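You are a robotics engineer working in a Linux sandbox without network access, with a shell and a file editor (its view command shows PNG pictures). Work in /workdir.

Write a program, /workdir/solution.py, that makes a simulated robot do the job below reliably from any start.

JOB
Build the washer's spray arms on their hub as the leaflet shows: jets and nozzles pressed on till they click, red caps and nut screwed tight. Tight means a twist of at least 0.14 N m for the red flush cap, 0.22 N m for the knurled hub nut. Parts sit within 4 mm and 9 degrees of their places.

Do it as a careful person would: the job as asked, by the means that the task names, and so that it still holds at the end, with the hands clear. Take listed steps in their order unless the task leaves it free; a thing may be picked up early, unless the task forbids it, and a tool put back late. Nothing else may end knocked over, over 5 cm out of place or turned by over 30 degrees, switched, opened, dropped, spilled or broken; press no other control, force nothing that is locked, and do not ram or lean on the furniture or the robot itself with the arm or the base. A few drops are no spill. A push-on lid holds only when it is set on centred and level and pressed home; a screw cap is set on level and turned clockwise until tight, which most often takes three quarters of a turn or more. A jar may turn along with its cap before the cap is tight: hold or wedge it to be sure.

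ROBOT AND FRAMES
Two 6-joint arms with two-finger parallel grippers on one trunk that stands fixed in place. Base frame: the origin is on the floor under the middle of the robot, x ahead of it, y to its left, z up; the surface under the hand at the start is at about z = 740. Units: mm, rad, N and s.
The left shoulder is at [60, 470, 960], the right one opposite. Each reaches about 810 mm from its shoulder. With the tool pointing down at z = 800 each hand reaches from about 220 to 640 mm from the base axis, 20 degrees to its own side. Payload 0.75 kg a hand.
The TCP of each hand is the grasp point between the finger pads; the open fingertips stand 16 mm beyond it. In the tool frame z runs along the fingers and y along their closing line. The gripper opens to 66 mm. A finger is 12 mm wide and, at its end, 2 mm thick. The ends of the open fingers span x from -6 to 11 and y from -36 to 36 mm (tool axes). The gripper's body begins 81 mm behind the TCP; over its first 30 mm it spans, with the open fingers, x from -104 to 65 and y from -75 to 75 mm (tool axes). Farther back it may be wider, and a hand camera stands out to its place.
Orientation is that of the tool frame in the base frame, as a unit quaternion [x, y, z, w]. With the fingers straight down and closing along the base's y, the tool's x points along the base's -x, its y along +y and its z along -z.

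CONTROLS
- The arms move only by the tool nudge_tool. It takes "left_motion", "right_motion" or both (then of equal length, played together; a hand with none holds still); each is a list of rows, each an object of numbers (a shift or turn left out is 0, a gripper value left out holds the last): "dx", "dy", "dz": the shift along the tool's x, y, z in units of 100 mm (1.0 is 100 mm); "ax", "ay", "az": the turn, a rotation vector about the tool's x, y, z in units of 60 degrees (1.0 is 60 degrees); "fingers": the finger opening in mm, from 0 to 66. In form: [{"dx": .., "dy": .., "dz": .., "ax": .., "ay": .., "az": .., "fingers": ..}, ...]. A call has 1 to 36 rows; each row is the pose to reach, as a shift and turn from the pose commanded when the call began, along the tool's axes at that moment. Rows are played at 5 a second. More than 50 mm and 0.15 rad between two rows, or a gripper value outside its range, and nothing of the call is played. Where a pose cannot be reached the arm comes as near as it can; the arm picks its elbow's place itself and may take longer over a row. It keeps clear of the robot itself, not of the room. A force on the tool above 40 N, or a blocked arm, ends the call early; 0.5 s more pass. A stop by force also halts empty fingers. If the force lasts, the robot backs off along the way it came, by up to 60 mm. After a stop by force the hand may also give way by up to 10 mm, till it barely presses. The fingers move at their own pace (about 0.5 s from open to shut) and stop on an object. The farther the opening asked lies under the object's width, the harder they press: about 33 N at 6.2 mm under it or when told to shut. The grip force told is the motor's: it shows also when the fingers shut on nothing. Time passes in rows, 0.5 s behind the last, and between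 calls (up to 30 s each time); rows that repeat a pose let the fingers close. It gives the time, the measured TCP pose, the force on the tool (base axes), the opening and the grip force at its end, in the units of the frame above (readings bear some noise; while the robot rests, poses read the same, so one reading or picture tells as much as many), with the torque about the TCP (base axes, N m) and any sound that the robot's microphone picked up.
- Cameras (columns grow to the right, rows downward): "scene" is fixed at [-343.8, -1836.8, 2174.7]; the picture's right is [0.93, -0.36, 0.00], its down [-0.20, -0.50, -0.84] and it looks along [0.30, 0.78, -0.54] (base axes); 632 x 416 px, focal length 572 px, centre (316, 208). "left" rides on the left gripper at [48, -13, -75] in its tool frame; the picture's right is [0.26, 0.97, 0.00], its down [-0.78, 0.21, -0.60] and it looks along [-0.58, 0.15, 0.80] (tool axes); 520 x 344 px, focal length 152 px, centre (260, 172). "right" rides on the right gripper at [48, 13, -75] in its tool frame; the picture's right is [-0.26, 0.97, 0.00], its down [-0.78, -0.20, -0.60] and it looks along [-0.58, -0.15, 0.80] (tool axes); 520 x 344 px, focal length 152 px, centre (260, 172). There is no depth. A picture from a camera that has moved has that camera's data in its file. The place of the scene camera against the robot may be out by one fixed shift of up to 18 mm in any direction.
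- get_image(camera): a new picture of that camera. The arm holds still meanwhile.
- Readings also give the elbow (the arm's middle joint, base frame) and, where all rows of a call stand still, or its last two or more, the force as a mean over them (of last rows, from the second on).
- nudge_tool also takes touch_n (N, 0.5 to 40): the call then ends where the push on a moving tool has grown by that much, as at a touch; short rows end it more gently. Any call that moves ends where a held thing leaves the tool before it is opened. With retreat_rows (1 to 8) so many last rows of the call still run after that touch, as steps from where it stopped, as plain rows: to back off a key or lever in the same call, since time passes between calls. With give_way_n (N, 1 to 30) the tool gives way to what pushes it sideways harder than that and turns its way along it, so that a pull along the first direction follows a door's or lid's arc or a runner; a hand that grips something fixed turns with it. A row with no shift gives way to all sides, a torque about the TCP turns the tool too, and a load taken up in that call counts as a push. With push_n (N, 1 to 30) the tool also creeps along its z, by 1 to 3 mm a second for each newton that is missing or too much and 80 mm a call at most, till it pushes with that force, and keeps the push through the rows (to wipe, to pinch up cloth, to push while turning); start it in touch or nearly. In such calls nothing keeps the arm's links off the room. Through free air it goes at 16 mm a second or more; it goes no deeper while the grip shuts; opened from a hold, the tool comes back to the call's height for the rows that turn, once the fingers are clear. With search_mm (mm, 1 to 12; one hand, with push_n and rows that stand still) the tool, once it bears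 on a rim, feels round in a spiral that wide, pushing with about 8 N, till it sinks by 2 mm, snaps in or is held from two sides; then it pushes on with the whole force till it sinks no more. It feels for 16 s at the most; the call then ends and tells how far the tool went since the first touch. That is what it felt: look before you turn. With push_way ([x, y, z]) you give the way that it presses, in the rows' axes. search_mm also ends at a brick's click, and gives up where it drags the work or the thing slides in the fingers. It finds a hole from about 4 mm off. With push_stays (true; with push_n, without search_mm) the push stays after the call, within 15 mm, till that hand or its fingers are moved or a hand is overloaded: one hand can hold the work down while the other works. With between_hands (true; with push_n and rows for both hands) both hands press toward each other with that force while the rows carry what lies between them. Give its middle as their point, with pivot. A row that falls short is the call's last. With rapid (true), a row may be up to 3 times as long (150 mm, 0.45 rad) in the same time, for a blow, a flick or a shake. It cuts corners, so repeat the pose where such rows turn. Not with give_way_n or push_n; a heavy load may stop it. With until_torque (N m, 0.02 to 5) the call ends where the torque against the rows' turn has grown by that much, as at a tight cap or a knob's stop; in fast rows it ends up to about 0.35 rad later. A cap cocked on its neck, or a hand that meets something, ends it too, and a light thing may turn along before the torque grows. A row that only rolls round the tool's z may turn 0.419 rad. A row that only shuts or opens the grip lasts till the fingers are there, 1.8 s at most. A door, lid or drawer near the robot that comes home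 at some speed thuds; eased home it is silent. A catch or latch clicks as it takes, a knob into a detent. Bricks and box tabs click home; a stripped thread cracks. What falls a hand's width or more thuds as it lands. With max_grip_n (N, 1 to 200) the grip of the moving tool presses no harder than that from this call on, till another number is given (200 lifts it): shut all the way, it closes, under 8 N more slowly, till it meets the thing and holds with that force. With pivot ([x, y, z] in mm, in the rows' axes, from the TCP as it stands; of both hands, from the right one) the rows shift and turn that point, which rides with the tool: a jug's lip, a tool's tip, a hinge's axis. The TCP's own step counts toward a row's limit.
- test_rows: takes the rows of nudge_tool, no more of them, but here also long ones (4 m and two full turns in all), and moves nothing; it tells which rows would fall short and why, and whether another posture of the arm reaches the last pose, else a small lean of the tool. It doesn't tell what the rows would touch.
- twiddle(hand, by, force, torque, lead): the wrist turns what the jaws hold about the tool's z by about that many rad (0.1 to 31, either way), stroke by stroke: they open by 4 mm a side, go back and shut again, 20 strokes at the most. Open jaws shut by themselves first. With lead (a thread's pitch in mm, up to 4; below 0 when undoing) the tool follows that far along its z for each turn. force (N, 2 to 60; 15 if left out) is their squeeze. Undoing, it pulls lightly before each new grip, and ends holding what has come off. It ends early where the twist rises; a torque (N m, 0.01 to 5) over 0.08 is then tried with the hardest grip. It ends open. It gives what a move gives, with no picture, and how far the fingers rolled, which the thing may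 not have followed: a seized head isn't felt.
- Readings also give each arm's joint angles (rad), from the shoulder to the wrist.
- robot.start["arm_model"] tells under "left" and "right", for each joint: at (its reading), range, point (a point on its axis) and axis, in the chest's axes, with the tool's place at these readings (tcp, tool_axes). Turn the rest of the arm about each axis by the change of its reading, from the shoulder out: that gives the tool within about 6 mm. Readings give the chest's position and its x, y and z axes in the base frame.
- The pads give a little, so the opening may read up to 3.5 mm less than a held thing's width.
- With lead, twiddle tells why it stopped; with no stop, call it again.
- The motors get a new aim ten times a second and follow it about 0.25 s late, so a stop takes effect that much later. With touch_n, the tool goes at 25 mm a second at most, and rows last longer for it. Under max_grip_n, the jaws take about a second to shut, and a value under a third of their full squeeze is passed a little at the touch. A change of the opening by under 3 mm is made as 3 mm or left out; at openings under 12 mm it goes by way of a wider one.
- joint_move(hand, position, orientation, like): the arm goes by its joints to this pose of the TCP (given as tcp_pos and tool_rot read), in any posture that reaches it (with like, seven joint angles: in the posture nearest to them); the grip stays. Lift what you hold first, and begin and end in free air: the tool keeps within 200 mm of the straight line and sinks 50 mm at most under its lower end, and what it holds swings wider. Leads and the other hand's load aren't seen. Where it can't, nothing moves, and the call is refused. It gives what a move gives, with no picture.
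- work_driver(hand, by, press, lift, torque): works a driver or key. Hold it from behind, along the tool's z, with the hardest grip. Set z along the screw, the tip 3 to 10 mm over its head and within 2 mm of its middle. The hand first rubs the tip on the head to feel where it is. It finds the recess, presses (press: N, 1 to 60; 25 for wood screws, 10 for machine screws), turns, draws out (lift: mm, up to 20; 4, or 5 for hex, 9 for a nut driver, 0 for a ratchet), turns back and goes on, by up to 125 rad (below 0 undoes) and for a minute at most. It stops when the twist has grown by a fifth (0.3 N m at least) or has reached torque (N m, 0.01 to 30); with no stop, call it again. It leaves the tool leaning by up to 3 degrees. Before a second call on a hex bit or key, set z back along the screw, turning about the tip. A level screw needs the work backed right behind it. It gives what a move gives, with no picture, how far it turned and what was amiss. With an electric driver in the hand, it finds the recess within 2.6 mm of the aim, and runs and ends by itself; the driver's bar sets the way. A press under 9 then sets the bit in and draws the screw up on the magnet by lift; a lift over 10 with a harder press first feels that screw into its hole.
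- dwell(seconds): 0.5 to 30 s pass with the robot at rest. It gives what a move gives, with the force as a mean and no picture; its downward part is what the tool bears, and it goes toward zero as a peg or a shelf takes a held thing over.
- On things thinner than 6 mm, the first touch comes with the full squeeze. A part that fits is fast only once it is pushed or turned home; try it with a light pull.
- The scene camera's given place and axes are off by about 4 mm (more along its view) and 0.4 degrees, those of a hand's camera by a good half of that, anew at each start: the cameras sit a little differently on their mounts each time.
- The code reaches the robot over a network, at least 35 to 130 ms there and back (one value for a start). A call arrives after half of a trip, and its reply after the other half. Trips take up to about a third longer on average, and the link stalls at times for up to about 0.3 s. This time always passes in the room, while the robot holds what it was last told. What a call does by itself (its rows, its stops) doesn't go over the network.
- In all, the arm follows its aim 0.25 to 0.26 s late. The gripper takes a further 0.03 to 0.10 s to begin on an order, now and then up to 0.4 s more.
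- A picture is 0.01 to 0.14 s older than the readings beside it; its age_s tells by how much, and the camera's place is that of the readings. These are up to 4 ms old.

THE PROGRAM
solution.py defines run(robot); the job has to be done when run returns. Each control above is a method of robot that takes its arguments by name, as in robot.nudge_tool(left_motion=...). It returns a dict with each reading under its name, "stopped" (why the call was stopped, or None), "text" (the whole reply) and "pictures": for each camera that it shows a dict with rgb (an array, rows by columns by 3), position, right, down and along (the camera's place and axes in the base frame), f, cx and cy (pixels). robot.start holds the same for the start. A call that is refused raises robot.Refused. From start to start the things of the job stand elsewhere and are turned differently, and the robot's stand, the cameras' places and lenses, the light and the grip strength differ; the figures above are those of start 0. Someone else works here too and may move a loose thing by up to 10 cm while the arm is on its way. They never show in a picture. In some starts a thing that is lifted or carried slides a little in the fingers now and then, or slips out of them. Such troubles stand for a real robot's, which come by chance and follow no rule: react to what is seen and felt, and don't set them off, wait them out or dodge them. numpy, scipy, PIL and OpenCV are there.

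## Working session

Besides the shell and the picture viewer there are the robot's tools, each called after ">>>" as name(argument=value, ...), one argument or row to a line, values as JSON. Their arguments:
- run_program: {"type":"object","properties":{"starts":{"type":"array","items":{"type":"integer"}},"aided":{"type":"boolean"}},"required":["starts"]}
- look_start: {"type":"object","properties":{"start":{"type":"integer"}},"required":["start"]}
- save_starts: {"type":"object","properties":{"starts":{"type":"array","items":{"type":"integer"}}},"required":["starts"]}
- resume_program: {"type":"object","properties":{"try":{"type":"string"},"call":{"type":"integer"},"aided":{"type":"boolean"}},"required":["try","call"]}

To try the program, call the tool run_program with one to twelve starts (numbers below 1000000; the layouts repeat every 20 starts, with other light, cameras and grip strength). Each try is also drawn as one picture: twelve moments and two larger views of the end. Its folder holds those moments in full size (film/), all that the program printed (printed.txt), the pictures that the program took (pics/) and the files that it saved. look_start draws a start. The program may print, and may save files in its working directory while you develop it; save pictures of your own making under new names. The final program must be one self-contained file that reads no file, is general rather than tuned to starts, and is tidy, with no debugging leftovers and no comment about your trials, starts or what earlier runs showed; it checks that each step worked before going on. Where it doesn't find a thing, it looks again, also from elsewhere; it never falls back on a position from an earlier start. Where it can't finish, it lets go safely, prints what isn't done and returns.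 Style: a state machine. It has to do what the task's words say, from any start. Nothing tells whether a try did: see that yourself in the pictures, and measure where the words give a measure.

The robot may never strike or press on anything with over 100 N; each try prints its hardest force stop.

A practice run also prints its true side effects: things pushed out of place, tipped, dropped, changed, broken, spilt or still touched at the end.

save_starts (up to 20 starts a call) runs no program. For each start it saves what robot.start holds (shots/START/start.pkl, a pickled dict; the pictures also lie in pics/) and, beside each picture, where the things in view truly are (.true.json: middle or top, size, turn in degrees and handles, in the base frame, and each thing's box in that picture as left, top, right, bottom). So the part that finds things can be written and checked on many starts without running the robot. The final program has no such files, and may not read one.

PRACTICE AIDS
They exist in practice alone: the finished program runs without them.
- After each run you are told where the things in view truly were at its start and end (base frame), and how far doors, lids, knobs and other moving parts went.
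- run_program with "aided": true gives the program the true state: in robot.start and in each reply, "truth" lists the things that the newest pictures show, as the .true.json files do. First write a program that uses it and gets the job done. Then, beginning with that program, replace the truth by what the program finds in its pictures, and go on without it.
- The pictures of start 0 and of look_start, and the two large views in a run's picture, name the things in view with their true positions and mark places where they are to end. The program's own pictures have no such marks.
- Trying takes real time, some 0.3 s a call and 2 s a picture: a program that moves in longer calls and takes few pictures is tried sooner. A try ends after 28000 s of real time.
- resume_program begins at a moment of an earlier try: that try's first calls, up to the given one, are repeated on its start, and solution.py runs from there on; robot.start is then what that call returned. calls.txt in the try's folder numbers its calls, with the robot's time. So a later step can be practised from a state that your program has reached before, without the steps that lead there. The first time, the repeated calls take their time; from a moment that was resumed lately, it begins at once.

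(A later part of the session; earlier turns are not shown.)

```bash
cd /workdir && ls -la . src v 2>/dev/null | head -100 && wc -l src/*.py && cat src/a_kin.py src/b_hand.py
```

```text
.:
total 168
drwxr-xr-x  9 agent agent  4096 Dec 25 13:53 .
drwxr-xr-x 22 root  root   4096 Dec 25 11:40 ..
-rw-r--r--  1 agent agent  5552 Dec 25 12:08 ba.py
-rw-r--r--  1 agent agent  3410 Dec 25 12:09 ba2.py
-rw-r--r--  1 agent agent  2577 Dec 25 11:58 cal1.py
-rw-r--r--  1 agent agent  2246 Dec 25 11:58 cal2.py
-rw-r--r--  1 agent agent   470 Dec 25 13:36 dv.py
-rw-r--r--  1 agent agent  1321 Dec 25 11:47 e1.py
-rw-r--r--  1 agent agent   560 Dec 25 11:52 e2.py
-rw-r--r--  1 agent agent  1378 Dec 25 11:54 e3.py
-rw-r--r--  1 agent agent  1343 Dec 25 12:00 e4.py
-rw-r--r--  1 agent agent  1273 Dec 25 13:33 fake.py
-rw-r--r--  1 agent agent  3167 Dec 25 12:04 fing.py
-rw-r--r--  1 agent agent   953 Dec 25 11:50 geo.py
-rw-r--r--  1 agent agent  1325 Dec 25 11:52 kin.py
-rw-r--r--  1 agent agent  1152 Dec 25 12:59 kp.py
-rw-r--r--  1 agent agent   517 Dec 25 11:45 lay.py
-rw-r--r--  1 agent agent  1729 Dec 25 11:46 lib0.py
-rw-r--r--  1 agent agent  2374 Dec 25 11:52 lib1.py
-rw-r--r--  1 agent agent   639 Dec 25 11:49 mont.py
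drwxr-xr-x  2 agent agent  4096 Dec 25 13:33 old
-rw-r--r--  1 agent agent  1434 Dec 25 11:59 orth.py
drwxr-xr-x  2 agent agent  4096 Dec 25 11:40 pics
drwxr-xr-x 33 agent agent  4096 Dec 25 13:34 runs
-rw-r--r--  1 agent agent  1203 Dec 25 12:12 servo.py
drwxr-xr-x 22 agent agent  4096 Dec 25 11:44 shots
-rw-r--r--  1 agent agent 13705 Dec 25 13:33 solution.py
drwxr-xr-x  2 agent agent  4096 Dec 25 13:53 src
drwxr-xr-x  3 agent agent  4096 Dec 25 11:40 start0
-rw-r--r--  1 agent agent  1340 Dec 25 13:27 sv2.py
-rw-r--r--  1 agent agent  1823 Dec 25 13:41 tb.py
-rw-r--r--  1 agent agent  1452 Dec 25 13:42 tb2.py
-rw-r--r--  1 agent agent  1092 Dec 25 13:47 tp.py
-rw-r--r--  1 agent agent  2662 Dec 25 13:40 tv.py
-rw-r--r--  1 agent agent  1123 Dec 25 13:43 tv2.py
-rw-r--r--  1 agent agent   848 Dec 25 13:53 tv3.py
drwxr-xr-x  2 agent agent  4096 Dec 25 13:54 v
-rw-r--r--  1 agent agent  1914 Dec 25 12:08 vis0.py

src:
total 96
drwxr-xr-x 2 agent agent  4096 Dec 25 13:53 .
drwxr-xr-x 9 agent agent  4096 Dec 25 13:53 ..
-rw-r--r-- 1 agent agent  3937 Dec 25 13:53 a_kin.py
-rw-r--r-- 1 agent agent  8817 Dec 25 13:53 b_hand.py
-rw-r--r-- 1 agent agent  7245 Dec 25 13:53 c_parts.py
-rw-r--r-- 1 agent agent 14805 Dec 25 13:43 d_view.py
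-rw-r--r-- 1 agent agent  7572 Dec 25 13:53 e_survey.py
-rw-r--r-- 1 agent agent  4836 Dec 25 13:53 f_plan.py
-rw-r--r-- 1 agent agent 21665 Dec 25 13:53 g_job.py
-rw-r--r-- 1 agent agent   795 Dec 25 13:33 t_survey.py
-rw-r--r-- 1 agent agent   727 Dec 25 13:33 x_rec.py

v:
total 259884
drwxr-xr-x 2 agent agent     4096 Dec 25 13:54 .
drwxr-xr-x 9 agent agent     4096 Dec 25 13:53 ..
-rw-r--r-- 1 agent agent  1444561 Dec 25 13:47 a.png
-rw-r--r-- 1 agent agent   715260 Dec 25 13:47 b.png
-rw-r--r-- 1 agent agent 34843289 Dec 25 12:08 ba0.pkl
-rw-r--r-- 1 agent agent 34873937 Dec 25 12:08 ba15.pkl
-rw-r--r-- 1 agent agent 34913722 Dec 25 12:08 ba9.pkl
-rw-r--r-- 1 agent agent  1668414 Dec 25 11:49 c.png
-rw-r--r-- 1 agent agent 25926894 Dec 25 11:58 cal0.pkl
-rw-r--r-- 1 agent agent 25934362 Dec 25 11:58 cal0b.pkl
-rw-r--r-- 1 agent agent 25930904 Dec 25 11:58 cal15.pkl
-rw-r--r-- 1 agent agent 25936682 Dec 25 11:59 cal15b.pkl
-rw-r--r-- 1 agent agent 25938009 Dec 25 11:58 cal9.pkl
-rw-r--r-- 1 agent agent 25942131 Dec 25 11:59 cal9b.pkl
-rw-r--r-- 1 agent agent     1314 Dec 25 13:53 lay0.pkl
-rw-r--r-- 1 agent agent     1314 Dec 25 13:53 lay1.pkl
-rw-r--r-- 1 agent agent     1314 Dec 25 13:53 lay2.pkl
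-rw-r--r-- 1 agent agent     1314 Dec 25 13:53 lay3.pkl
-rw-r--r-- 1 agent agent     1314 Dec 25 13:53 lay4.pkl
-rw-r--r-- 1 agent agent     1314 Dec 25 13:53 lay5.pkl
-rw-r--r-- 1 agent agent     1314 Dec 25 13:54 lay6.pkl
-rw-r--r-- 1 agent agent     1314 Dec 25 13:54 lay7.pkl
-rw-r--r-- 1 agent agent     1314 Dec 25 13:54 lay8.pkl
-rw-r--r-- 1 agent agent     1314 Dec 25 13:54 lay9.pkl
-rw-r--r-- 1 agent agent  1933401 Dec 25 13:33 log.pkl
-rw-r--r-- 1 agent agent     2582 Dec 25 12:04 mounts.pkl
-rw-r--r-- 1 agent agent      761 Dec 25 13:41 pin0.pkl
-rw-r--r-- 1 agent agent      761 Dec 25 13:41 pin1.pkl
-rw-r--r-- 1 agent agent      761 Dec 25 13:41 pin2.pkl
-rw-r--r-- 1 agent agent      761 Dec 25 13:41 pin3.pkl
-rw-r--r-- 1 agent agent      761 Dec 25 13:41 pin4.pkl
-rw-r--r-- 1 agent agent      761 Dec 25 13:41 pin5.pkl
-rw-r--r-- 1 agent agent      761 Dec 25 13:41 pin6.pkl
-rw-r--r-- 1 agent agent      761 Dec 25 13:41 pin7.pkl
-rw-r--r-- 1 agent agent      761 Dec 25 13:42 pin8.pkl
-rw-r--r-- 1 agent agent      761 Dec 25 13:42 pin9.pkl
  124 src/a_kin.py
  187 src/b_hand.py
  147 src/c_parts.py
  267 src/d_view.py
  154 src/e_survey.py
  113 src/f_plan.py
  458 src/g_job.py
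   10 src/t_survey.py
   22 src/x_rec.py
 1482 total
import functools
import itertools
import math
from typing import NamedTuple

import cv2
import numpy as np
from scipy.linalg import block_diag
from scipy.spatial.transform import Rotation

TABLE = 740.0
UP = np.array([0.0, 0.0, 1.0])
rad = math.radians


# ---------------------------------------------------------------- arm model

UPPER_ARM = np.array([59.55, 0.0, 300.0])
FOREARM = 300.0
WRIST_TO_TCP = 199.8


def rot_x(a):
    c, s = math.cos(a), math.sin(a)
    return np.array([[1, 0, 0], [0, c, -s], [0, s, c]])


def rot_y(a):
    c, s = math.cos(a), math.sin(a)
    return np.array([[c, 0, s], [0, 1, 0], [-s, 0, c]])


def rot_z(a):
    c, s = math.cos(a), math.sin(a)
    return np.array([[c, -s, 0], [s, c, 0], [0, 0, 1]])


def from_rotvec(v):
    return cv2.Rodrigues(np.asarray(v, float))[0]


def to_rotvec(R):
    return Rotation.from_matrix(R).as_rotvec()


def wrap(angle, period=2 * math.pi):
    return (angle + period / 2) % period - period / 2


def norm(v):
    return float(np.linalg.norm(v))


def tool_axes(yaw, tilt):
    """Fingers down, then swung up by tilt toward the heading yaw; the jaws close level."""
    return rot_z(yaw) @ rot_y(math.pi - tilt)


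def yaw_tilt(R):
    yaw = math.atan2(-R[0, 1], R[1, 1])
    return yaw, math.atan2(R[0, 2] * math.cos(yaw) + R[1, 2] * math.sin(yaw), -R[2, 2])


def shoulder(side):
    return np.array([60.0, 470.0 * side, 960.0])


def chain(side, q):
    """The TCP's pose, and each joint's axis with a point on it."""
    R0 = rot_z(-side * q[0])
    R1 = R0 @ rot_y(q[1])
    R2 = R1 @ rot_y(q[2])
    R3 = R2 @ rot_z(-side * q[3])
    R = R3 @ rot_y(q[4]) @ rot_z(-side * q[5])
    base = shoulder(side)
    elbow = base + R1 @ UPPER_ARM
    wrist = elbow + R2[:, 2] * FOREARM
    axes = np.array([-side * UP, R0[:, 1], R0[:, 1], -side * R2[:, 2], R3[:, 1], -side * R[:, 2]])
    return wrist + R[:, 2] * WRIST_TO_TCP, R, axes, np.array([base, base, elbow, wrist, wrist, wrist])


def forward(side, q):
    return chain(side, q)[:2]


def inverse(side, p, R, roll=0.0):
    """Joint angles for a pose, elbow up and forearm rolled nearest to roll; None out of reach."""
    w = p - R[:, 2] * WRIST_TO_TCP - shoulder(side)
    upper, bend = norm(UPPER_ARM), math.atan2(UPPER_ARM[0], UPPER_ARM[2])
    c = (w @ w - upper ** 2 - FOREARM ** 2) / (2 * upper * FOREARM)
    if abs(c) > 1:
        return None
    e, heading = math.acos(c), math.atan2(w[1], w[0])
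    q1 = (math.atan2(math.hypot(w[0], w[1]), w[2]) - bend
          - math.atan2(FOREARM * math.sin(e), upper + FOREARM * math.cos(e)))
    M = (rot_z(heading) @ rot_y(q1 + e + bend)).T @ R
    q3 = roll + wrap(-side * math.atan2(M[1, 2], M[0, 2]) - roll, math.pi)
    M = rot_z(side * q3) @ M
    return np.array([-side * heading, q1, e + bend, q3, math.atan2(M[0, 2], M[2, 2]),
                     -side * math.atan2(M[1, 0], M[1, 1])])


def jacobian(side, q, point=None):
    """Rows 0-2: mm that a point of the tool moves per rad; rows 3-5: the tool's turn."""
    p, _, axes, points = chain(side, q)
    return np.vstack([np.cross(axes, (p if point is None else point) - points).T, axes.T])


def gravity_torque(side, q):
    _, R, axes, points = chain(side, q)
    torque = np.zeros(6)
    for last, kg, centre in ((1, 0.8, (points[1] + points[2]) / 2), (2, 0.8, (points[2] + points[3]) / 2),
                             (5, 1.0, points[3] + 80 * R[:, 2])):
        arm = (centre - points[:last + 1]) / 1000
        torque[:last + 1] += 9.81 * kg * (axes[:last + 1, 1] * arm[:, 0] - axes[:last + 1, 0] * arm[:, 1])
    return torque


def fit_angles(side, q, p, R, lever):
    """Sharpens the coarse joint readings by a finer reading of the tool's pose."""
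    p0, R0 = forward(side, q)
    J = jacobian(side, q) * np.array([1, 1, 1, lever, lever, lever])[:, None]
    miss = np.r_[p - p0, to_rotvec(R @ R0.T) * lever]
    return q + np.linalg.solve(J.T @ J + 60.0 ** 2 * np.eye(6), J.T @ miss)


# ---------------------------------------------------------------- moving a hand

PAD = np.array([3.5, 0.0, 11.0])                         # middle of the pads' ends, tool frame
STIFFNESS = np.array([48, 260, 227, 78, 80, 12.0])       # N m per rad of each joint's servo
SAG = np.array([0, 2.4, 2.2, 15, 13, 0]) * 1e-3          # rad per N m of gravity
FRICTION = np.array([4, 11, 6.5, 1.5, 1, 1.5]) * 1e-3    # rad by which a joint trails its command
JOINT_RANGE = np.array([[-2.9, -1.7, 0.36, -2.9, -1.7, -2.9], [2.9, 1.19, 2.9, 2.9, 2.1, 2.9]])


class Setback(Exception):
    """A step did not go as planned."""


def true_pose(side, q, errors):
    """The TCP's pose at the motor angles q, given the arm's errors: 6 joint offsets, 4 joint
    compliances, 3 shifts and 2 leans of its foot, and 3 turns of its camera."""
    p, R = forward(side, q + joint_errors(side, q, errors))
    lean = from_rotvec([*errors[13:15], 0])
    return shoulder(side) + errors[10:13] + lean @ (p - shoulder(side)), lean @ R


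def joint_errors(side, q, errors):
    return errors[:6] + np.r_[0, errors[6:10], 0] * gravity_torque(side, q)


class Hand:
    """One arm, steered joint by joint with its sag and friction allowed for."""

    def __init__(self, robot, name):
        self.robot, self.name = robot, name
        self.side = 1 if name == "left" else -1
        self.errors = np.zeros(18)
        self.way = np.zeros(6)
        self.bias = np.zeros(6)
        self.friction = FRICTION.copy()
        self.heard = ""
        self.read(robot.start)
        self.command = self.q - SAG * gravity_torque(self.side, self.q)
        self.goal = self.pose()

    def read(self, reply):
        def reading(key):
            return np.array(reply[f"{self.name}_{key}"], float)

        axes = Rotation.from_quat(reading("tool_rot")).as_matrix()
        self.q = fit_angles(self.side, reading("joint angles")[[0, 1, 3, 4, 5, 6]],
                            reading("tcp_pos"), axes, 100)
        self.force = reading("mean force" if f"{self.name}_mean force" in reply else "force")
        self.torque = reading("wrist_torque")
        self.opening = float(reading("opening"))
        self.heard += str(reply.get("heard", ""))

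    def pose(self, q=None):
        return true_pose(self.side, self.q if q is None else q, self.errors)

    def angles(self, p, R, roll=0.0):
        """Motor angles that truly bring the TCP to a pose; None where there are none."""
        lean, foot = from_rotvec([*self.errors[13:15], 0]), shoulder(self.side)
        q = inverse(self.side, foot + lean.T @ (p - foot - self.errors[10:13]), lean.T @ R, roll)
        if q is None:
            return None
        q = q - joint_errors(self.side, q - joint_errors(self.side, q, self.errors), self.errors)
        return q if (q > JOINT_RANGE[0]).all() and (q < JOINT_RANGE[1]).all() else None

    def azimuth(self, p):
        return math.atan2(p[1] - shoulder(self.side)[1], p[0] - shoulder(self.side)[0])

    def send(self, commands, fingers=None, **options):
        """Plays joint commands as rows of the tool."""
        p0, R0 = forward(self.side, self.command)
        rows = []
        for q in commands:
            p, R = forward(self.side, q)
            step = np.r_[R0.T @ (p - p0) / 100, to_rotvec(R0.T @ R) / rad(60)]
            rows.append(dict(zip(("dx", "dy", "dz", "ax", "ay", "az"), step.tolist())))
            if fingers is not None:
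                rows[-1]["fingers"] = float(np.clip(fingers, 0, 66))
        reply = self.robot.nudge_tool(**{f"{self.name}_motion": rows}, **options)
        self.read(reply)
        self.command = commands[-1]
        if reply["stopped"]:
            self.command, self.goal = self.q.copy(), self.pose()
            raise Setback(f"the {self.name} hand was stopped: {reply['stopped'][:90]}")

    def drive(self, path, fingers=None, rest=1, push=None, free=True, way=None, **options):
        """Leads the joints along a path. With push, the pads bear on with that force.
        In free air, what is missing at the end teaches the servo."""
        commands, last, previous = [], self.q, self.command
        for q in path:
            moves = abs(q - last) > 0.0012
            self.way = np.where(moves, np.sign(q - last), self.way) if way is None else np.array(way, float)
            last = np.where(moves, q, last)
            command = q - SAG * gravity_torque(self.side, q) + self.way * self.friction + self.bias
            if push is not None:
                p, R = forward(self.side, q)
                command += jacobian(self.side, q, p + R @ PAD)[:3].T @ push / 1000 / STIFFNESS
            (p0, R0), (p1, R1) = forward(self.side, previous), forward(self.side, command)
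            steps = 1 + int(max(norm(p1 - p0) / 40, norm(to_rotvec(R0.T @ R1)) / 0.13,
                                abs(command - previous).max() / 0.2))
            commands += list(np.linspace(previous, command, steps + 1)[1:])
            previous = command
        commands += [previous] * rest
        for i in range(0, len(commands), 36):
            self.send(commands[i:i + 36], fingers, **options)
        if free:
            miss = np.clip(path[-1] - self.q, -0.015, 0.015)
            self.bias += miss * [0.5, 0.5, 0.5, 0.35, 0.5, 0.35]
            self.friction = np.clip(self.friction + 0.12 * miss * self.way, 0.5 * FRICTION, 1.5 * FRICTION)

    def track(self, poses, roll):
        path = []
        for p, R in poses:
            path.append(self.angles(p, R, roll))
            if path[-1] is None:
                raise Setback(f"the {self.name} hand cannot reach {p.round()}")
            roll = path[-1][3]
        return path

    def follow(self, poses, **options):
        path = self.track(poses, self.q[3])
        self.goal = poses[-1]
        self.drive(path, **options)

    def line(self, p, R=None, step=10.0, **options):
        p0, R0 = self.goal
        turn = np.zeros(3) if R is None else to_rotvec(R0.T @ R)
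        steps = max(1, math.ceil(max(norm(p - p0) / step, norm(turn) / 0.1)))
        self.follow([(p0 + (p - p0) * s, R0 @ from_rotvec(turn * s))
                     for s in np.linspace(0, 1, steps + 1)[1:]], **options)

    def within_reach(self, p, R):
        """The position nearest to p, toward the shoulder, that the hand reaches with these axes."""
        wrist = (p - R[:, 2] * WRIST_TO_TCP - shoulder(self.side)) * [1, 1, 0]
        for drawn_in in range(0, 120, 3):
            if self.angles(p - drawn_in * wrist / norm(wrist), R) is not None:
                return p - drawn_in * wrist / norm(wrist)
        return p

    def rise(self, p, R, by, roll):
        """Joint path straight up from a pose, as far as the reach allows."""
        path = self.track([(p, R)], roll)
        for dz in np.linspace(0, by, math.ceil(by / 25) + 1)[1:]:
            q = self.angles(self.within_reach(p + UP * dz, R), R, path[-1][3])
            if q is not None and (abs(q[4]) > 0.15 or dz == by):
                path.append(q)
        return path

    def travel(self, p, R, shortfall, **options):
        """Goes up, across by the joints, and straight down to a pose.
        shortfall(p, R) tells how much higher the hand has to be to pass a pose safely."""
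        up = self.rise(*self.goal, shortfall(*self.goal), self.q[3])
        down = self.rise(p, R, shortfall(p, R), 0.0)[::-1]
        steps = math.ceil(max(abs(down[0] - up[-1]) * [25, 25, 18, 9, 12, 9]))
        across = np.linspace(up[-1], down[0], steps + 1)[1:-1]
        for _ in range(2):
            poses = [self.pose(q) for q in across]
            lifts = np.array([shortfall(*pose) for pose in poses])
            for i, q in enumerate(across):
                lift = max(lifts - 18 * np.maximum(abs(np.arange(len(lifts)) - i) - 1, 0))
                q[1] -= lift / max(norm((poses[i][0] - shoulder(self.side))[:2]), 250)
        self.goal = p, R
        self.drive(up[1:] + list(across) + down, **options)

    def miss(self):
        return self.pose()[0] - self.goal[0]

    def settle(self, tolerance=0.8, tries=4):
        for _ in range(tries):
            if norm(self.miss() * [1, 1, 0.6]) < tolerance:
                break
            self.follow([self.goal])

    def set_fingers(self, opening, rest=3):
        self.send([self.command] * rest, opening)

    def relax(self, **options):
        """Takes the load off the joints where they stand."""
        self.goal = self.pose()
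        self.drive([self.q], free=False, way=np.zeros(6), **options)

    def anchor(self):
        """Tells the robot anew which pose counts as commanded."""
        p, R = forward(self.side, self.command)
        self.read(self.robot.joint_move(hand=self.name, position=p.tolist(),
                                        orientation=Rotation.from_matrix(R).as_quat().tolist()))
```

```bash
cd /workdir && cat src/c_parts.py src/d_view.py
```

```text
# ---------------------------------------------------------------- the parts (mm)

def circle(radius, x=0.0, y=0.0):
    a = np.linspace(0, 2 * math.pi, max(24, int(5 * radius)), endpoint=False)
    return np.c_[x + radius * np.cos(a), y + radius * np.sin(a)]


def outline(quarter):
    """Closed anticlockwise line, a point each mm, from its first quarter."""
    quarter = np.array(quarter, float)
    half = np.vstack([quarter, quarter[::-1] * [-1, 1]])
    corners = np.vstack([half, -half, half[:1]])
    run = np.r_[0, np.cumsum(np.linalg.norm(np.diff(corners, axis=0), axis=1))]
    at = np.arange(0, run[-1] - 0.5, 1.0)
    return np.c_[np.interp(at, run, corners[:, 0]), np.interp(at, run, corners[:, 1])]


def lathe(profile, x=0.0, z=0.0):
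    return np.vstack([np.c_[c, np.full(len(c), z + h)] for r, h in profile for c in [circle(r, x)]])


# How the inside of an edge differs from its outside, as weights of red, green and blue.
DARK, BLUISH, BRASS, ANY = (-0.33, -0.33, -0.33), (-2.0, 0.0, 1.8), (1.2, 0.5, -1.2), None
BLUE, RED, YELLOW, GREEN = (-1.0, 0.0, 0.6), (0.6, -1.0, 0.0), (0.45, 0.3, -1.0), (-0.7, 0.6, -0.3)


class Body:
    """A convex piece, seen by its silhouette."""

    def __init__(self, points, colour):
        self.points, self.colour = points, colour

    def edges(self, view, p, R):
        points = self.points @ R.T + p
        pixels, depth = view.project(points)
        if depth.min() < 15:
            return np.zeros((0, 3)), np.zeros((0, 2))
        ring = cv2.convexHull(pixels.astype("f4"), returnPoints=False)[:, 0]
        ring = np.r_[ring, ring[0]]
        run = np.r_[0, np.cumsum(np.linalg.norm(np.diff(pixels[ring], axis=0), axis=1))]
        at = np.arange(1.0, run[-1], 2.0)
        side = np.searchsorted(run, at) - 1
        along = (pixels[ring[side + 1]] - pixels[ring[side]]) / np.diff(run)[side, None]
        return np.array([np.interp(at, run, c) for c in points[ring].T]).T, along[:, ::-1] * [1, -1]


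class Wall:
    """An upright wall along a line: its foot shows where it faces the camera, else its top."""

    def __init__(self, line, foot, top, colour):
        self.line, self.foot, self.top, self.colour = line, foot, top, colour
        along = np.roll(line, -1, 0) - np.roll(line, 1, 0)
        self.along = np.c_[along / np.linalg.norm(along, axis=1)[:, None], np.zeros(len(line))]
        self.outward = np.cross(self.along, UP)

    def edges(self, view, p, R):
        eye = R.T @ (view.position - p)
        facing = ((eye[:2] - self.line) * self.outward[:, :2]).sum(1) > 0
        points = np.c_[self.line, np.where(facing, self.foot, self.top)] @ R.T + p
        pixels, depth = view.project(points)
        along = view.project(points + self.along @ R.T)[0] - pixels
        length = np.linalg.norm(along, axis=1) + 1e-6
        spaced = np.diff(np.cumsum(length.clip(0, 2.5)) // 2.5, prepend=0) > 0
        keep = spaced & (depth > 15) & (eye[2] > self.top + 3)
        return points[keep], (along[:, ::-1] * [-1, 1] / length[:, None])[keep]


class Kind:
    """What is known of one sort of part. Its frame is at the middle of its underside.
    pieces are what the cameras see; blocks, as (x, half length, half width, rounding, top), the room it takes."""

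    def __init__(self, name, length, width, height, pieces, blocks=None, grip_height=3.5, colour=None):
        self.name, self.length, self.width, self.height = name, length, width, height
        self.pieces, self.grip_height, self.colour = pieces, grip_height, colour
        self.blocks = np.array(blocks or [(0, 0, 0, width / 2, height)], float)
        self.long = length > width
        self.jaws = min(66.0, width + 16.0)
        rim = pieces[0].line[::10] if self.long else circle(width / 2)[::int(width / 4)]
        self.underside = np.c_[rim, np.zeros(len(rim))]
        self.hull = np.vstack([self.underside, self.underside + UP * self.blocks[0, 4]])


def coloured(name, profile, colour, grip_height=3.5):
    width = 2 * max(r for r, _ in profile)
    return Kind(name, width, width, profile[-1][1], [Body(lathe(profile), colour)], None, grip_height, colour)


WASH_LINE = outline([(172, 0), (172, 7), (167, 14), (158, 17), (38, 20), (16, 26), (0, 26)])
RINSE_LINE = outline([(146, 0), (146, 4), (140, 9.5), (34, 10.5), (12, 21), (0, 21)])
JET_PEGS, CAP_STUDS, NOZZLE_PEGS = (50, -50, 95, -95), (152, -152), (130, 90, 50, -50, -90, -130)
SHAFT_TOP, STUD_TOP = 115.0, 129.0

HUB = Kind("hub", 110, 110, STUD_TOP, [Wall(outline([(55, 0), (55, 55), (0, 55)]), 0, 6, DARK)],
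           [(0, 55, 55, 0, 11), (0, 0, 0, 27, 30), (0, 6, 9, 0, SHAFT_TOP), (0, 0, 0, 4, STUD_TOP)])
JET = coloured("blue jet", [(9.4, 0), (9.4, 12), (7.3, 15.5), (3.5, 18)], BLUE)
NOZZLE = coloured("yellow nozzle", [(7.8, 0), (7.8, 11.5), (4, 17)], YELLOW)
CAP = coloured("red cap", [(13.4, 0), (13.4, 14.5), (12.4, 16)], RED)
SPACER = coloured("green spacer", [(17, 0), (17, 26)], GREEN, 8)
RING = Kind("white ring", 40, 40, 9, [Wall(circle(20), 0, 9, ANY), Wall(circle(11.5), 9, 9, ANY)], None, 2)
NUT = Kind("hub nut", 36, 36, 17, [Wall(circle(18), 0, 17, ANY), Wall(circle(4), 17, 17, DARK)])
WASH_ARM = Kind("wash arm", 344, 52, 33,
                [Wall(WASH_LINE, 0, 24, BLUISH), Wall(outline([(9.8, 0), (9.8, 6.8), (0, 6.8)]), 24, 24, ANY),
                 *[Wall(circle(2.5, x), 33, 33, DARK) for x in JET_PEGS]],
                [(0, 154, 0, 19, 24), (0, 14, 0, 26, 24), *[(x, 0, 0, 5.5, 33) for x in JET_PEGS + CAP_STUDS]], 6)
RINSE_ARM = Kind("rinse arm", 292, 42, 24,
                 [Wall(RINSE_LINE, 0, 16, DARK),
                  *[Body(lathe([(4, 16), (4, 23), (3, 24)], x), BRASS) for x in NOZZLE_PEGS]],
                 [(0, 136, 0, 10.5, 16), (0, 6, 0, 21, 16), *[(x, 0, 0, 4, 24) for x in NOZZLE_PEGS]], 3)


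class Thing:
    """One part, and where it is thought to be."""

    def __init__(self, kind, p, yaw=0.0):
        self.kind, self.p, self.R = kind, np.array(p, float), rot_z(yaw)
        self.match = 0.0

    @property
    def yaw(self):
        return math.atan2(self.R[1, 0], self.R[0, 0])

    def at(self, points):
        return np.asarray(points, float) @ self.R.T + self.p

    def blocks(self):
        """Rows of x, y, the cosine and sine of the turn, half length, half width, rounding and top."""
        own, way = self.kind.blocks, np.array([math.cos(self.yaw), math.sin(self.yaw)])
        return np.c_[self.p[:2] + own[:, :1] * way, np.tile(way, (len(own), 1)), own[:, 1:4], self.p[2] + own[:, 4]]


def gaps(points, blocks):
    """Level and upright distances from each point to each block, negative inside."""
    dx, dy = points[:, :1] - blocks[:, 0], points[:, 1:2] - blocks[:, 1]
    along = np.maximum(abs(dx * blocks[:, 2] + dy * blocks[:, 3]) - blocks[:, 4], 0)
    across = np.maximum(abs(dy * blocks[:, 2] - dx * blocks[:, 3]) - blocks[:, 5], 0)
    return np.hypot(along, across) - blocks[:, 6], points[:, 2:] - blocks[:, 7]


def blocks_of(things):
    return np.vstack([thing.blocks() for thing in things] + [[(1e4, 0, 1, 0, 0, 0, 0, 0)]])


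def room_around(thing, others):
    """The level distance from a thing to the nearest of some others."""
    return gaps(thing.at(np.vstack([thing.kind.underside, [0, 0, 0]])), blocks_of(others))[0].min()


# ---------------------------------------------------------------- pictures

# A finger in the tool frame, y counted from its inner face: convex lumps, and edges with the span used.
FINGER_LUMPS = ([(8.6, 2.4, 16), (8.6, 0, 16), (-1, 0, 16), (21, 28, -44), (21, 0, -44), (-26, 5, -55), (-26, 28, -55)],
                [(x, y, z) for x, z in ((19, -38), (26, -45), (29, -52), (24, -62), (-20, -62)) for y in (0, 26)])
FINGER_EDGES = (((8.6, 2.45, 16), (15.94, 18.15, -20), 0.1, 0.8), ((6, 0, 16), (-0.88, 0, 16), 0.25, 0.75),
                ((-0.88, 0, 16), (-21.17, 5.64, -40), 0.05, 0.8))
EDGE_SHRINK = 0.3       # pixels by which a light ground eats into a darker thing


class Camera:
    """The camera on a hand."""

    def __init__(self, hand):
        self.hand = hand
        picture = hand.robot.start["pictures"][hand.name]
        p, R = forward(hand.side, hand.q)
        self.mount, self.mount_axes = R.T @ (picture["position"] - p), R.T @ self.axes(picture)
        self.mount_error = np.zeros(3)
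        self.white = np.full(3, 140.0)

    @staticmethod
    def axes(picture):
        left, _, right = np.linalg.svd(np.array([picture[k] for k in ("right", "down", "along")], float).T)
        return left @ right

    def shoot(self):
        return View(self, self.hand.robot.get_image(camera=self.hand.name)["pictures"][self.hand.name])

    def learn_white(self, views):
        """Takes the table's colour as neutral."""
        xs, ys = np.arange(320, 660, 8.0), np.arange(-400, 400, 8.0)
        colours = np.vstack([image[seen > 0] for view in views for image, seen in [view.ground(TABLE, xs, ys)]])
        colours = colours[colours.max(1) * self.white.max() < 245]
        self.white = self.white * np.median(colours / (colours[:, 1:2] + 0.01), 0) * np.median(colours[:, 1])

    def learn_mount(self, views):
        """Finds from the fingers' edges how the camera truly sits against them."""
        for reach in (12, 8, 5, 3, 2):
            rows, misses = [], []
            for view in views:
                view.place()
                for sign, (a, b, begin, end) in itertools.product((1, -1), FINGER_EDGES):
                    points = view.on_finger(np.linspace(a, b, 2), sign)
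                    ends, inside = view.project(points)[0], view.project(view.on_finger([(0, 3, -5)], sign))[0][0]
                    normal = (ends[1] - ends[0])[::-1] * [1, -1] / norm(ends[1] - ends[0])
                    normal *= np.sign(normal @ (ends[0] - inside))
                    count = max(3, int(norm(ends[1] - ends[0]) * (end - begin) / 4))
                    points = points[0] + np.linspace(begin, end, count)[:, None] * (points[1] - points[0])
                    normals = np.tile(normal, (count, 1))
                    offset, contrast = view.strongest(points, normals, DARK, reach)
                    rows.append((-view.gradient(points, normals) @ view.tool[1])[contrast > 0.12])
                    misses.append(offset[contrast > 0.12])
            J, miss = np.vstack(rows), np.concatenate(misses)
            step = np.zeros(3)
            for _ in range(8):
                weight = 1 / (1 + ((miss - J @ step) / (reach / 4)) ** 2)
                step = np.linalg.solve(J.T @ (J * weight[:, None]) + np.eye(3), J.T @ (weight * miss))
            self.mount_error += step


class View:
    """One picture, with the place that it was taken from."""

    def __init__(self, camera, picture):
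        self.camera, self.hand, self.opening = camera, camera.hand, camera.hand.opening
        R = camera.axes(picture) @ camera.mount_axes.T
        self.q = fit_angles(self.hand.side, self.hand.q, picture["position"] - R @ camera.mount, R, 300)
        self.focal, self.centre = float(picture["f"]), np.array([picture["cx"], picture["cy"]], float)
        self.rgb = cv2.GaussianBlur(picture["rgb"].astype("f4"), (0, 0), 0.6)
        self.wobble = np.zeros(6)
        self.place()
        self.mask_fingers()

    def place(self):
        """Puts the camera where the arm's known errors and this picture's own wobble say."""
        self.tool = p, R = self.hand.pose(self.q)
        R = R @ from_rotvec(self.hand.errors[15:])
        self.position = p + R @ (self.camera.mount + self.camera.mount_error) + self.wobble[:3]
        self.axes = from_rotvec(self.wobble[3:]) @ R @ self.camera.mount_axes

    def by_errors(self):
        """How the camera shifts and turns with each of the arm's errors."""
        side, (p, R), foot = self.hand.side, self.tool, shoulder(self.hand.side)
        bent = self.q + joint_errors(side, self.q, self.hand.errors)
        joints = jacobian(side, bent, self.position - self.hand.errors[10:13])
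        flat = np.eye(3)[:2]
        return np.hstack([joints, joints[:, 1:5] * gravity_torque(side, self.q)[1:5], np.eye(6)[:, :3],
                          np.hstack([np.cross(flat, self.position - foot), flat]).T,
                          np.hstack([np.cross(R.T, self.position - p), R.T]).T])

    def on_finger(self, points, sign):
        points = (np.array(points, float) + [0, self.opening / 2, 0]) * [1, sign, 1]
        return points @ self.tool[1].T + self.tool[0]

    def mask_fingers(self):
        self.hidden = np.zeros(self.rgb.shape[:2], "u1")
        self.hidden[int(self.centre[1] + 0.5 * self.focal):] = 1
        for sign, lump in itertools.product((1, -1), FINGER_LUMPS):
            self.mask(self.on_finger(lump, sign))
        self.hidden[:2] = self.hidden[:, :2] = self.hidden[:, -2:] = 1

    def mask(self, points):
        hull = cv2.convexHull(self.project(points)[0].astype("i4"))
        cv2.fillConvexPoly(self.hidden, hull, 1)
        cv2.polylines(self.hidden, [hull], True, 1, 7)

    def project(self, points):
        local = (points - self.position) @ self.axes
        return local[..., :2] / np.maximum(local[..., 2:], 1.0) * self.focal + self.centre, local[..., 2]

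    def at_height(self, pixel, z):
        ray = self.axes @ np.r_[(pixel - self.centre) / self.focal, 1]
        return self.position + ray * (z - self.position[2]) / min(ray[2], -1e-3)

    def shows(self, points):
        pixels, depth = self.project(points)
        column, row = np.clip(pixels, 0, np.array(self.hidden.shape[::-1]) - 1).astype(int).T
        return (self.hidden[row, column].T == 0) & (depth > 15)

    def sample(self, pixels):
        pixels = (pixels - 0.5).astype("f4")
        colours = cv2.remap(self.rgb, pixels[..., 0], pixels[..., 1], cv2.INTER_LINEAR, borderMode=cv2.BORDER_REPLICATE)
        return colours / self.camera.white.astype("f4")

    def ground(self, z, xs, ys):
        """The picture laid flat on a level plane (rows along y), and its pixels per mm there."""
        points = np.stack(np.broadcast_arrays(xs[None], ys[:, None], z), -1)
        pixels, depth = self.project(points)
        sharpness = self.focal * np.sqrt(max(self.position[2] - z, 0) / np.maximum(depth, 15) ** 3)
        steep = self.position[2] - z > 0.4 * np.linalg.norm(points - self.position, axis=-1)
        return self.sample(pixels), sharpness * steep * self.shows(points)

    def gradient(self, points, normals):
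        """Pixels that edge points move along their normals for each mm of shift."""
        local = (points - self.position) @ self.axes
        sideways = -(normals * local[:, :2]).sum(1) / local[:, 2]
        return np.c_[normals, sideways] * self.focal / local[:, 2:] @ self.axes.T

    def contrasts(self, points, normals, colour, reach):
        """Contrast across each edge point, at offsets of half a pixel out to reach."""
        steps = np.arange(-math.ceil(2 * reach) - 3, math.ceil(2 * reach) + 4) / 2
        across = self.project(points)[0][:, None] + steps[:, None] * normals[:, None]
        along = normals[:, None, ::-1] * [1, -1]
        profile = (self.sample(across - along) + self.sample(across) + self.sample(across + along)) / 3
        change = profile[:, :-4] - profile[:, 4:]
        if colour is ANY:
            return steps[2:-2], np.linalg.norm(change, axis=2) / 1.7
        return steps[2:-2] + EDGE_SHRINK, change @ np.array(colour, "f4")

    def strongest(self, points, normals, colour, reach):
        """Offset and contrast of the likeliest edge near each edge point."""
        steps, contrast = self.contrasts(points, normals, colour, reach)
        before, middle, after = contrast[:, :-2], contrast[:, 1:-1], contrast[:, 2:]
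        peaks = np.where((middle >= before) & (middle >= after), middle, 0)
        best = np.arange(len(points)), np.argmax(peaks * np.exp(-0.5 * (steps[1:-1] / reach) ** 2), 1)
        bend = np.minimum(before - 2 * middle + after, -1e-6)[best]
        return steps[1:-1][best[1]] + np.clip(0.25 * (before - after)[best] / bend, -0.5, 0.5), peaks[best]

    def edges(self, thing):
        """The visible edge points of a thing, piece by piece."""
        for piece in thing.kind.pieces:
            points, normals = piece.edges(self, thing.p, thing.R)
            visible = self.shows(points) & (np.linalg.norm(points - self.position, axis=1) < 480)
            if visible.sum() >= 3:
                yield points[visible], normals[visible], piece.colour

    def spots(self, kind, z):
        """Middles of the patches that have a part's colour and size, at its height over z."""
        r, g, b = (self.rgb / self.camera.white.astype("f4")).transpose(2, 0, 1)
        total = r + g + b + 0.2
        coloured_as = {JET: (b - r > 0.16 * total) & (b > 1.25 * g), CAP: (r - g > 0.22 * total) & (g < 1.5 * b + 0.1),
                       NOZZLE: (g - b > 0.14 * total) & (r - g < 0.2 * total) & (r > 0.95 * g),
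                       SPACER: (g - r > 0.12 * total) & (g > 1.15 * b)}[kind]
        _, _, sizes, middles = cv2.connectedComponentsWithStats(coloured_as.astype("u1"))
        found = []
        for size, middle in zip(sizes[1:], middles[1:]):
            p = self.at_height(middle + 0.5, z + kind.height / 2) - UP * kind.height / 2
            if size[4] < 10 or norm(p - self.position) > 520 or self.position[2] - z < 0.25 * norm(p - self.position):
                continue
            points = kind.pieces[0].points + p
            area = cv2.contourArea(cv2.convexHull(self.project(points)[0].astype("f4")))
            if 0.5 * area < size[4] < 1.6 * area and self.shows(points).mean() > 0.85:
                found.append(p)
        return found


# ---------------------------------------------------------------- fitting shapes to pictures

ERROR_SPREAD = np.r_[[0.012] * 3, [0.035] * 3, 0.001, 0.001, 0.006, 0.006, [5.0] * 3, [0.004] * 2, [0.004] * 3]
FAINTEST_EDGE = 0.05
EDGE_SWELL = 0.3        # pixels by which all of a thing's edges may look too far in or out


def spread(level, height, yaw=1e-5, tilt=1e-5):
    """Covariance of a shift (mm) and a turn (rad)."""
    return np.diag(np.array([level, level, height, tilt, tilt, yaw]) ** 2.0)


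WOBBLE = spread(0.5, 0.5, 0.003, 0.003)


def adjust(views, things, reaches, doubts, wobbles=None, hands=()):
    """Moves things, and corrects the hands given, till the drawn edges lie on the seen ones.
    doubts and wobbles are the prior covariances of the things and of the views."""
    priors = [np.diag(ERROR_SPREAD ** 2)] * len(hands) + list(doubts) + list(wobbles or [WOBBLE] * len(views))
    information = block_diag(*map(np.linalg.inv, priors))
    ends = np.cumsum([len(prior) for prior in priors])
    slot = dict(zip([*hands, *things, *views], np.split(np.arange(ends[-1]), ends[:-1])))
    x = np.concatenate([hand.errors for hand in hands] + [np.zeros(6 * len(things))] + [v.wobble for v in views])
    for reach in reaches:
        blocks, tally = [], {thing: np.zeros(2) for thing in things}
        for view in views:
            view.place()
            by_errors = view.by_errors() if view.hand in hands else None
            for thing in things:
                pieces = [(points, normals, *view.strongest(points, normals, colour, reach))
                          for points, normals, colour in view.edges(thing)]
                if not pieces:
                    continue
                points, normals, offset, contrast = map(np.concatenate, zip(*pieces))
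                tally[thing] += ((contrast > FAINTEST_EDGE) & (abs(offset) < 1.2)).sum(), len(offset)
                g = view.gradient(points, normals)
                by_view = -np.hstack([g, np.cross(points - view.position, g)])
                J, columns = [g, np.cross(points - thing.p, g), by_view], [slot[thing], slot[view]]
                if by_errors is not None:
                    J, columns = J + [by_view @ by_errors], columns + [slot[view.hand]]
                weight = (contrast > FAINTEST_EDGE) / (0.5 ** 2 + (0.05 / (contrast + 1e-6)) ** 2)
                blocks.append((np.hstack(J), np.concatenate(columns), offset, weight))
        step = np.zeros(len(x))
        for scale in (reach, reach / 2, reach / 3):
            H, b = information.copy(), -information @ x
            for J, columns, offset, weight in blocks:
                weight = weight / (1 + ((offset - J @ step[columns]) / scale) ** 2) ** 2
                weighted = J.T * weight
                weighted -= np.outer(weighted.sum(1), weight) / (weight.sum() + EDGE_SWELL ** -2)
                H[np.ix_(columns, columns)] += weighted @ J
                b[columns] += weighted @ offset
            step = np.linalg.solve(H, b)
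        x += step
        for hand in hands:
            hand.errors = x[slot[hand]]
        for thing in things:
            thing.p, thing.R = thing.p + step[slot[thing][:3]], from_rotvec(step[slot[thing][3:]]) @ thing.R
            thing.match = tally[thing][0] / max(tally[thing][1], 12)
        for view in views:
            view.wobble = x[slot[view]]
            view.place()


def snap(views, thing, distance, turn=0.0):
    """Shifts and turns a thing to where its edges have most contrast, trying all of a small range."""
    shifts = np.linspace(-distance, distance, 2 * min(int(distance / 0.7), 12) + 1)
    turns = np.linspace(-turn, turn, 2 * min(int(turn / 0.006), 16) + 1)
    tries = np.array(list(itertools.product(shifts, shifts, turns)))
    score = -0.2 * np.linalg.norm(tries / [distance, distance, turn + 1e-9], axis=1)
    for view in views:
        for points, normals, colour in view.edges(thing):
            g = view.gradient(points, normals)
            offsets = np.c_[g[:, :2], np.cross(points - thing.p, g)[:, 2]] @ tries.T
            steps, contrast = view.contrasts(points, normals, colour, min(abs(offsets).max() + 1, 60))
            index = np.clip(np.round((offsets - steps[0]) * 2).astype(int), 0, len(steps) - 1)
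            score += np.take_along_axis(np.tanh(contrast / 0.2), index, 1).sum(0)
    x, y, yaw = tries[np.argmax(score)]
    thing.p, thing.R = thing.p + [x, y, 0], rot_z(yaw) @ thing.R
```

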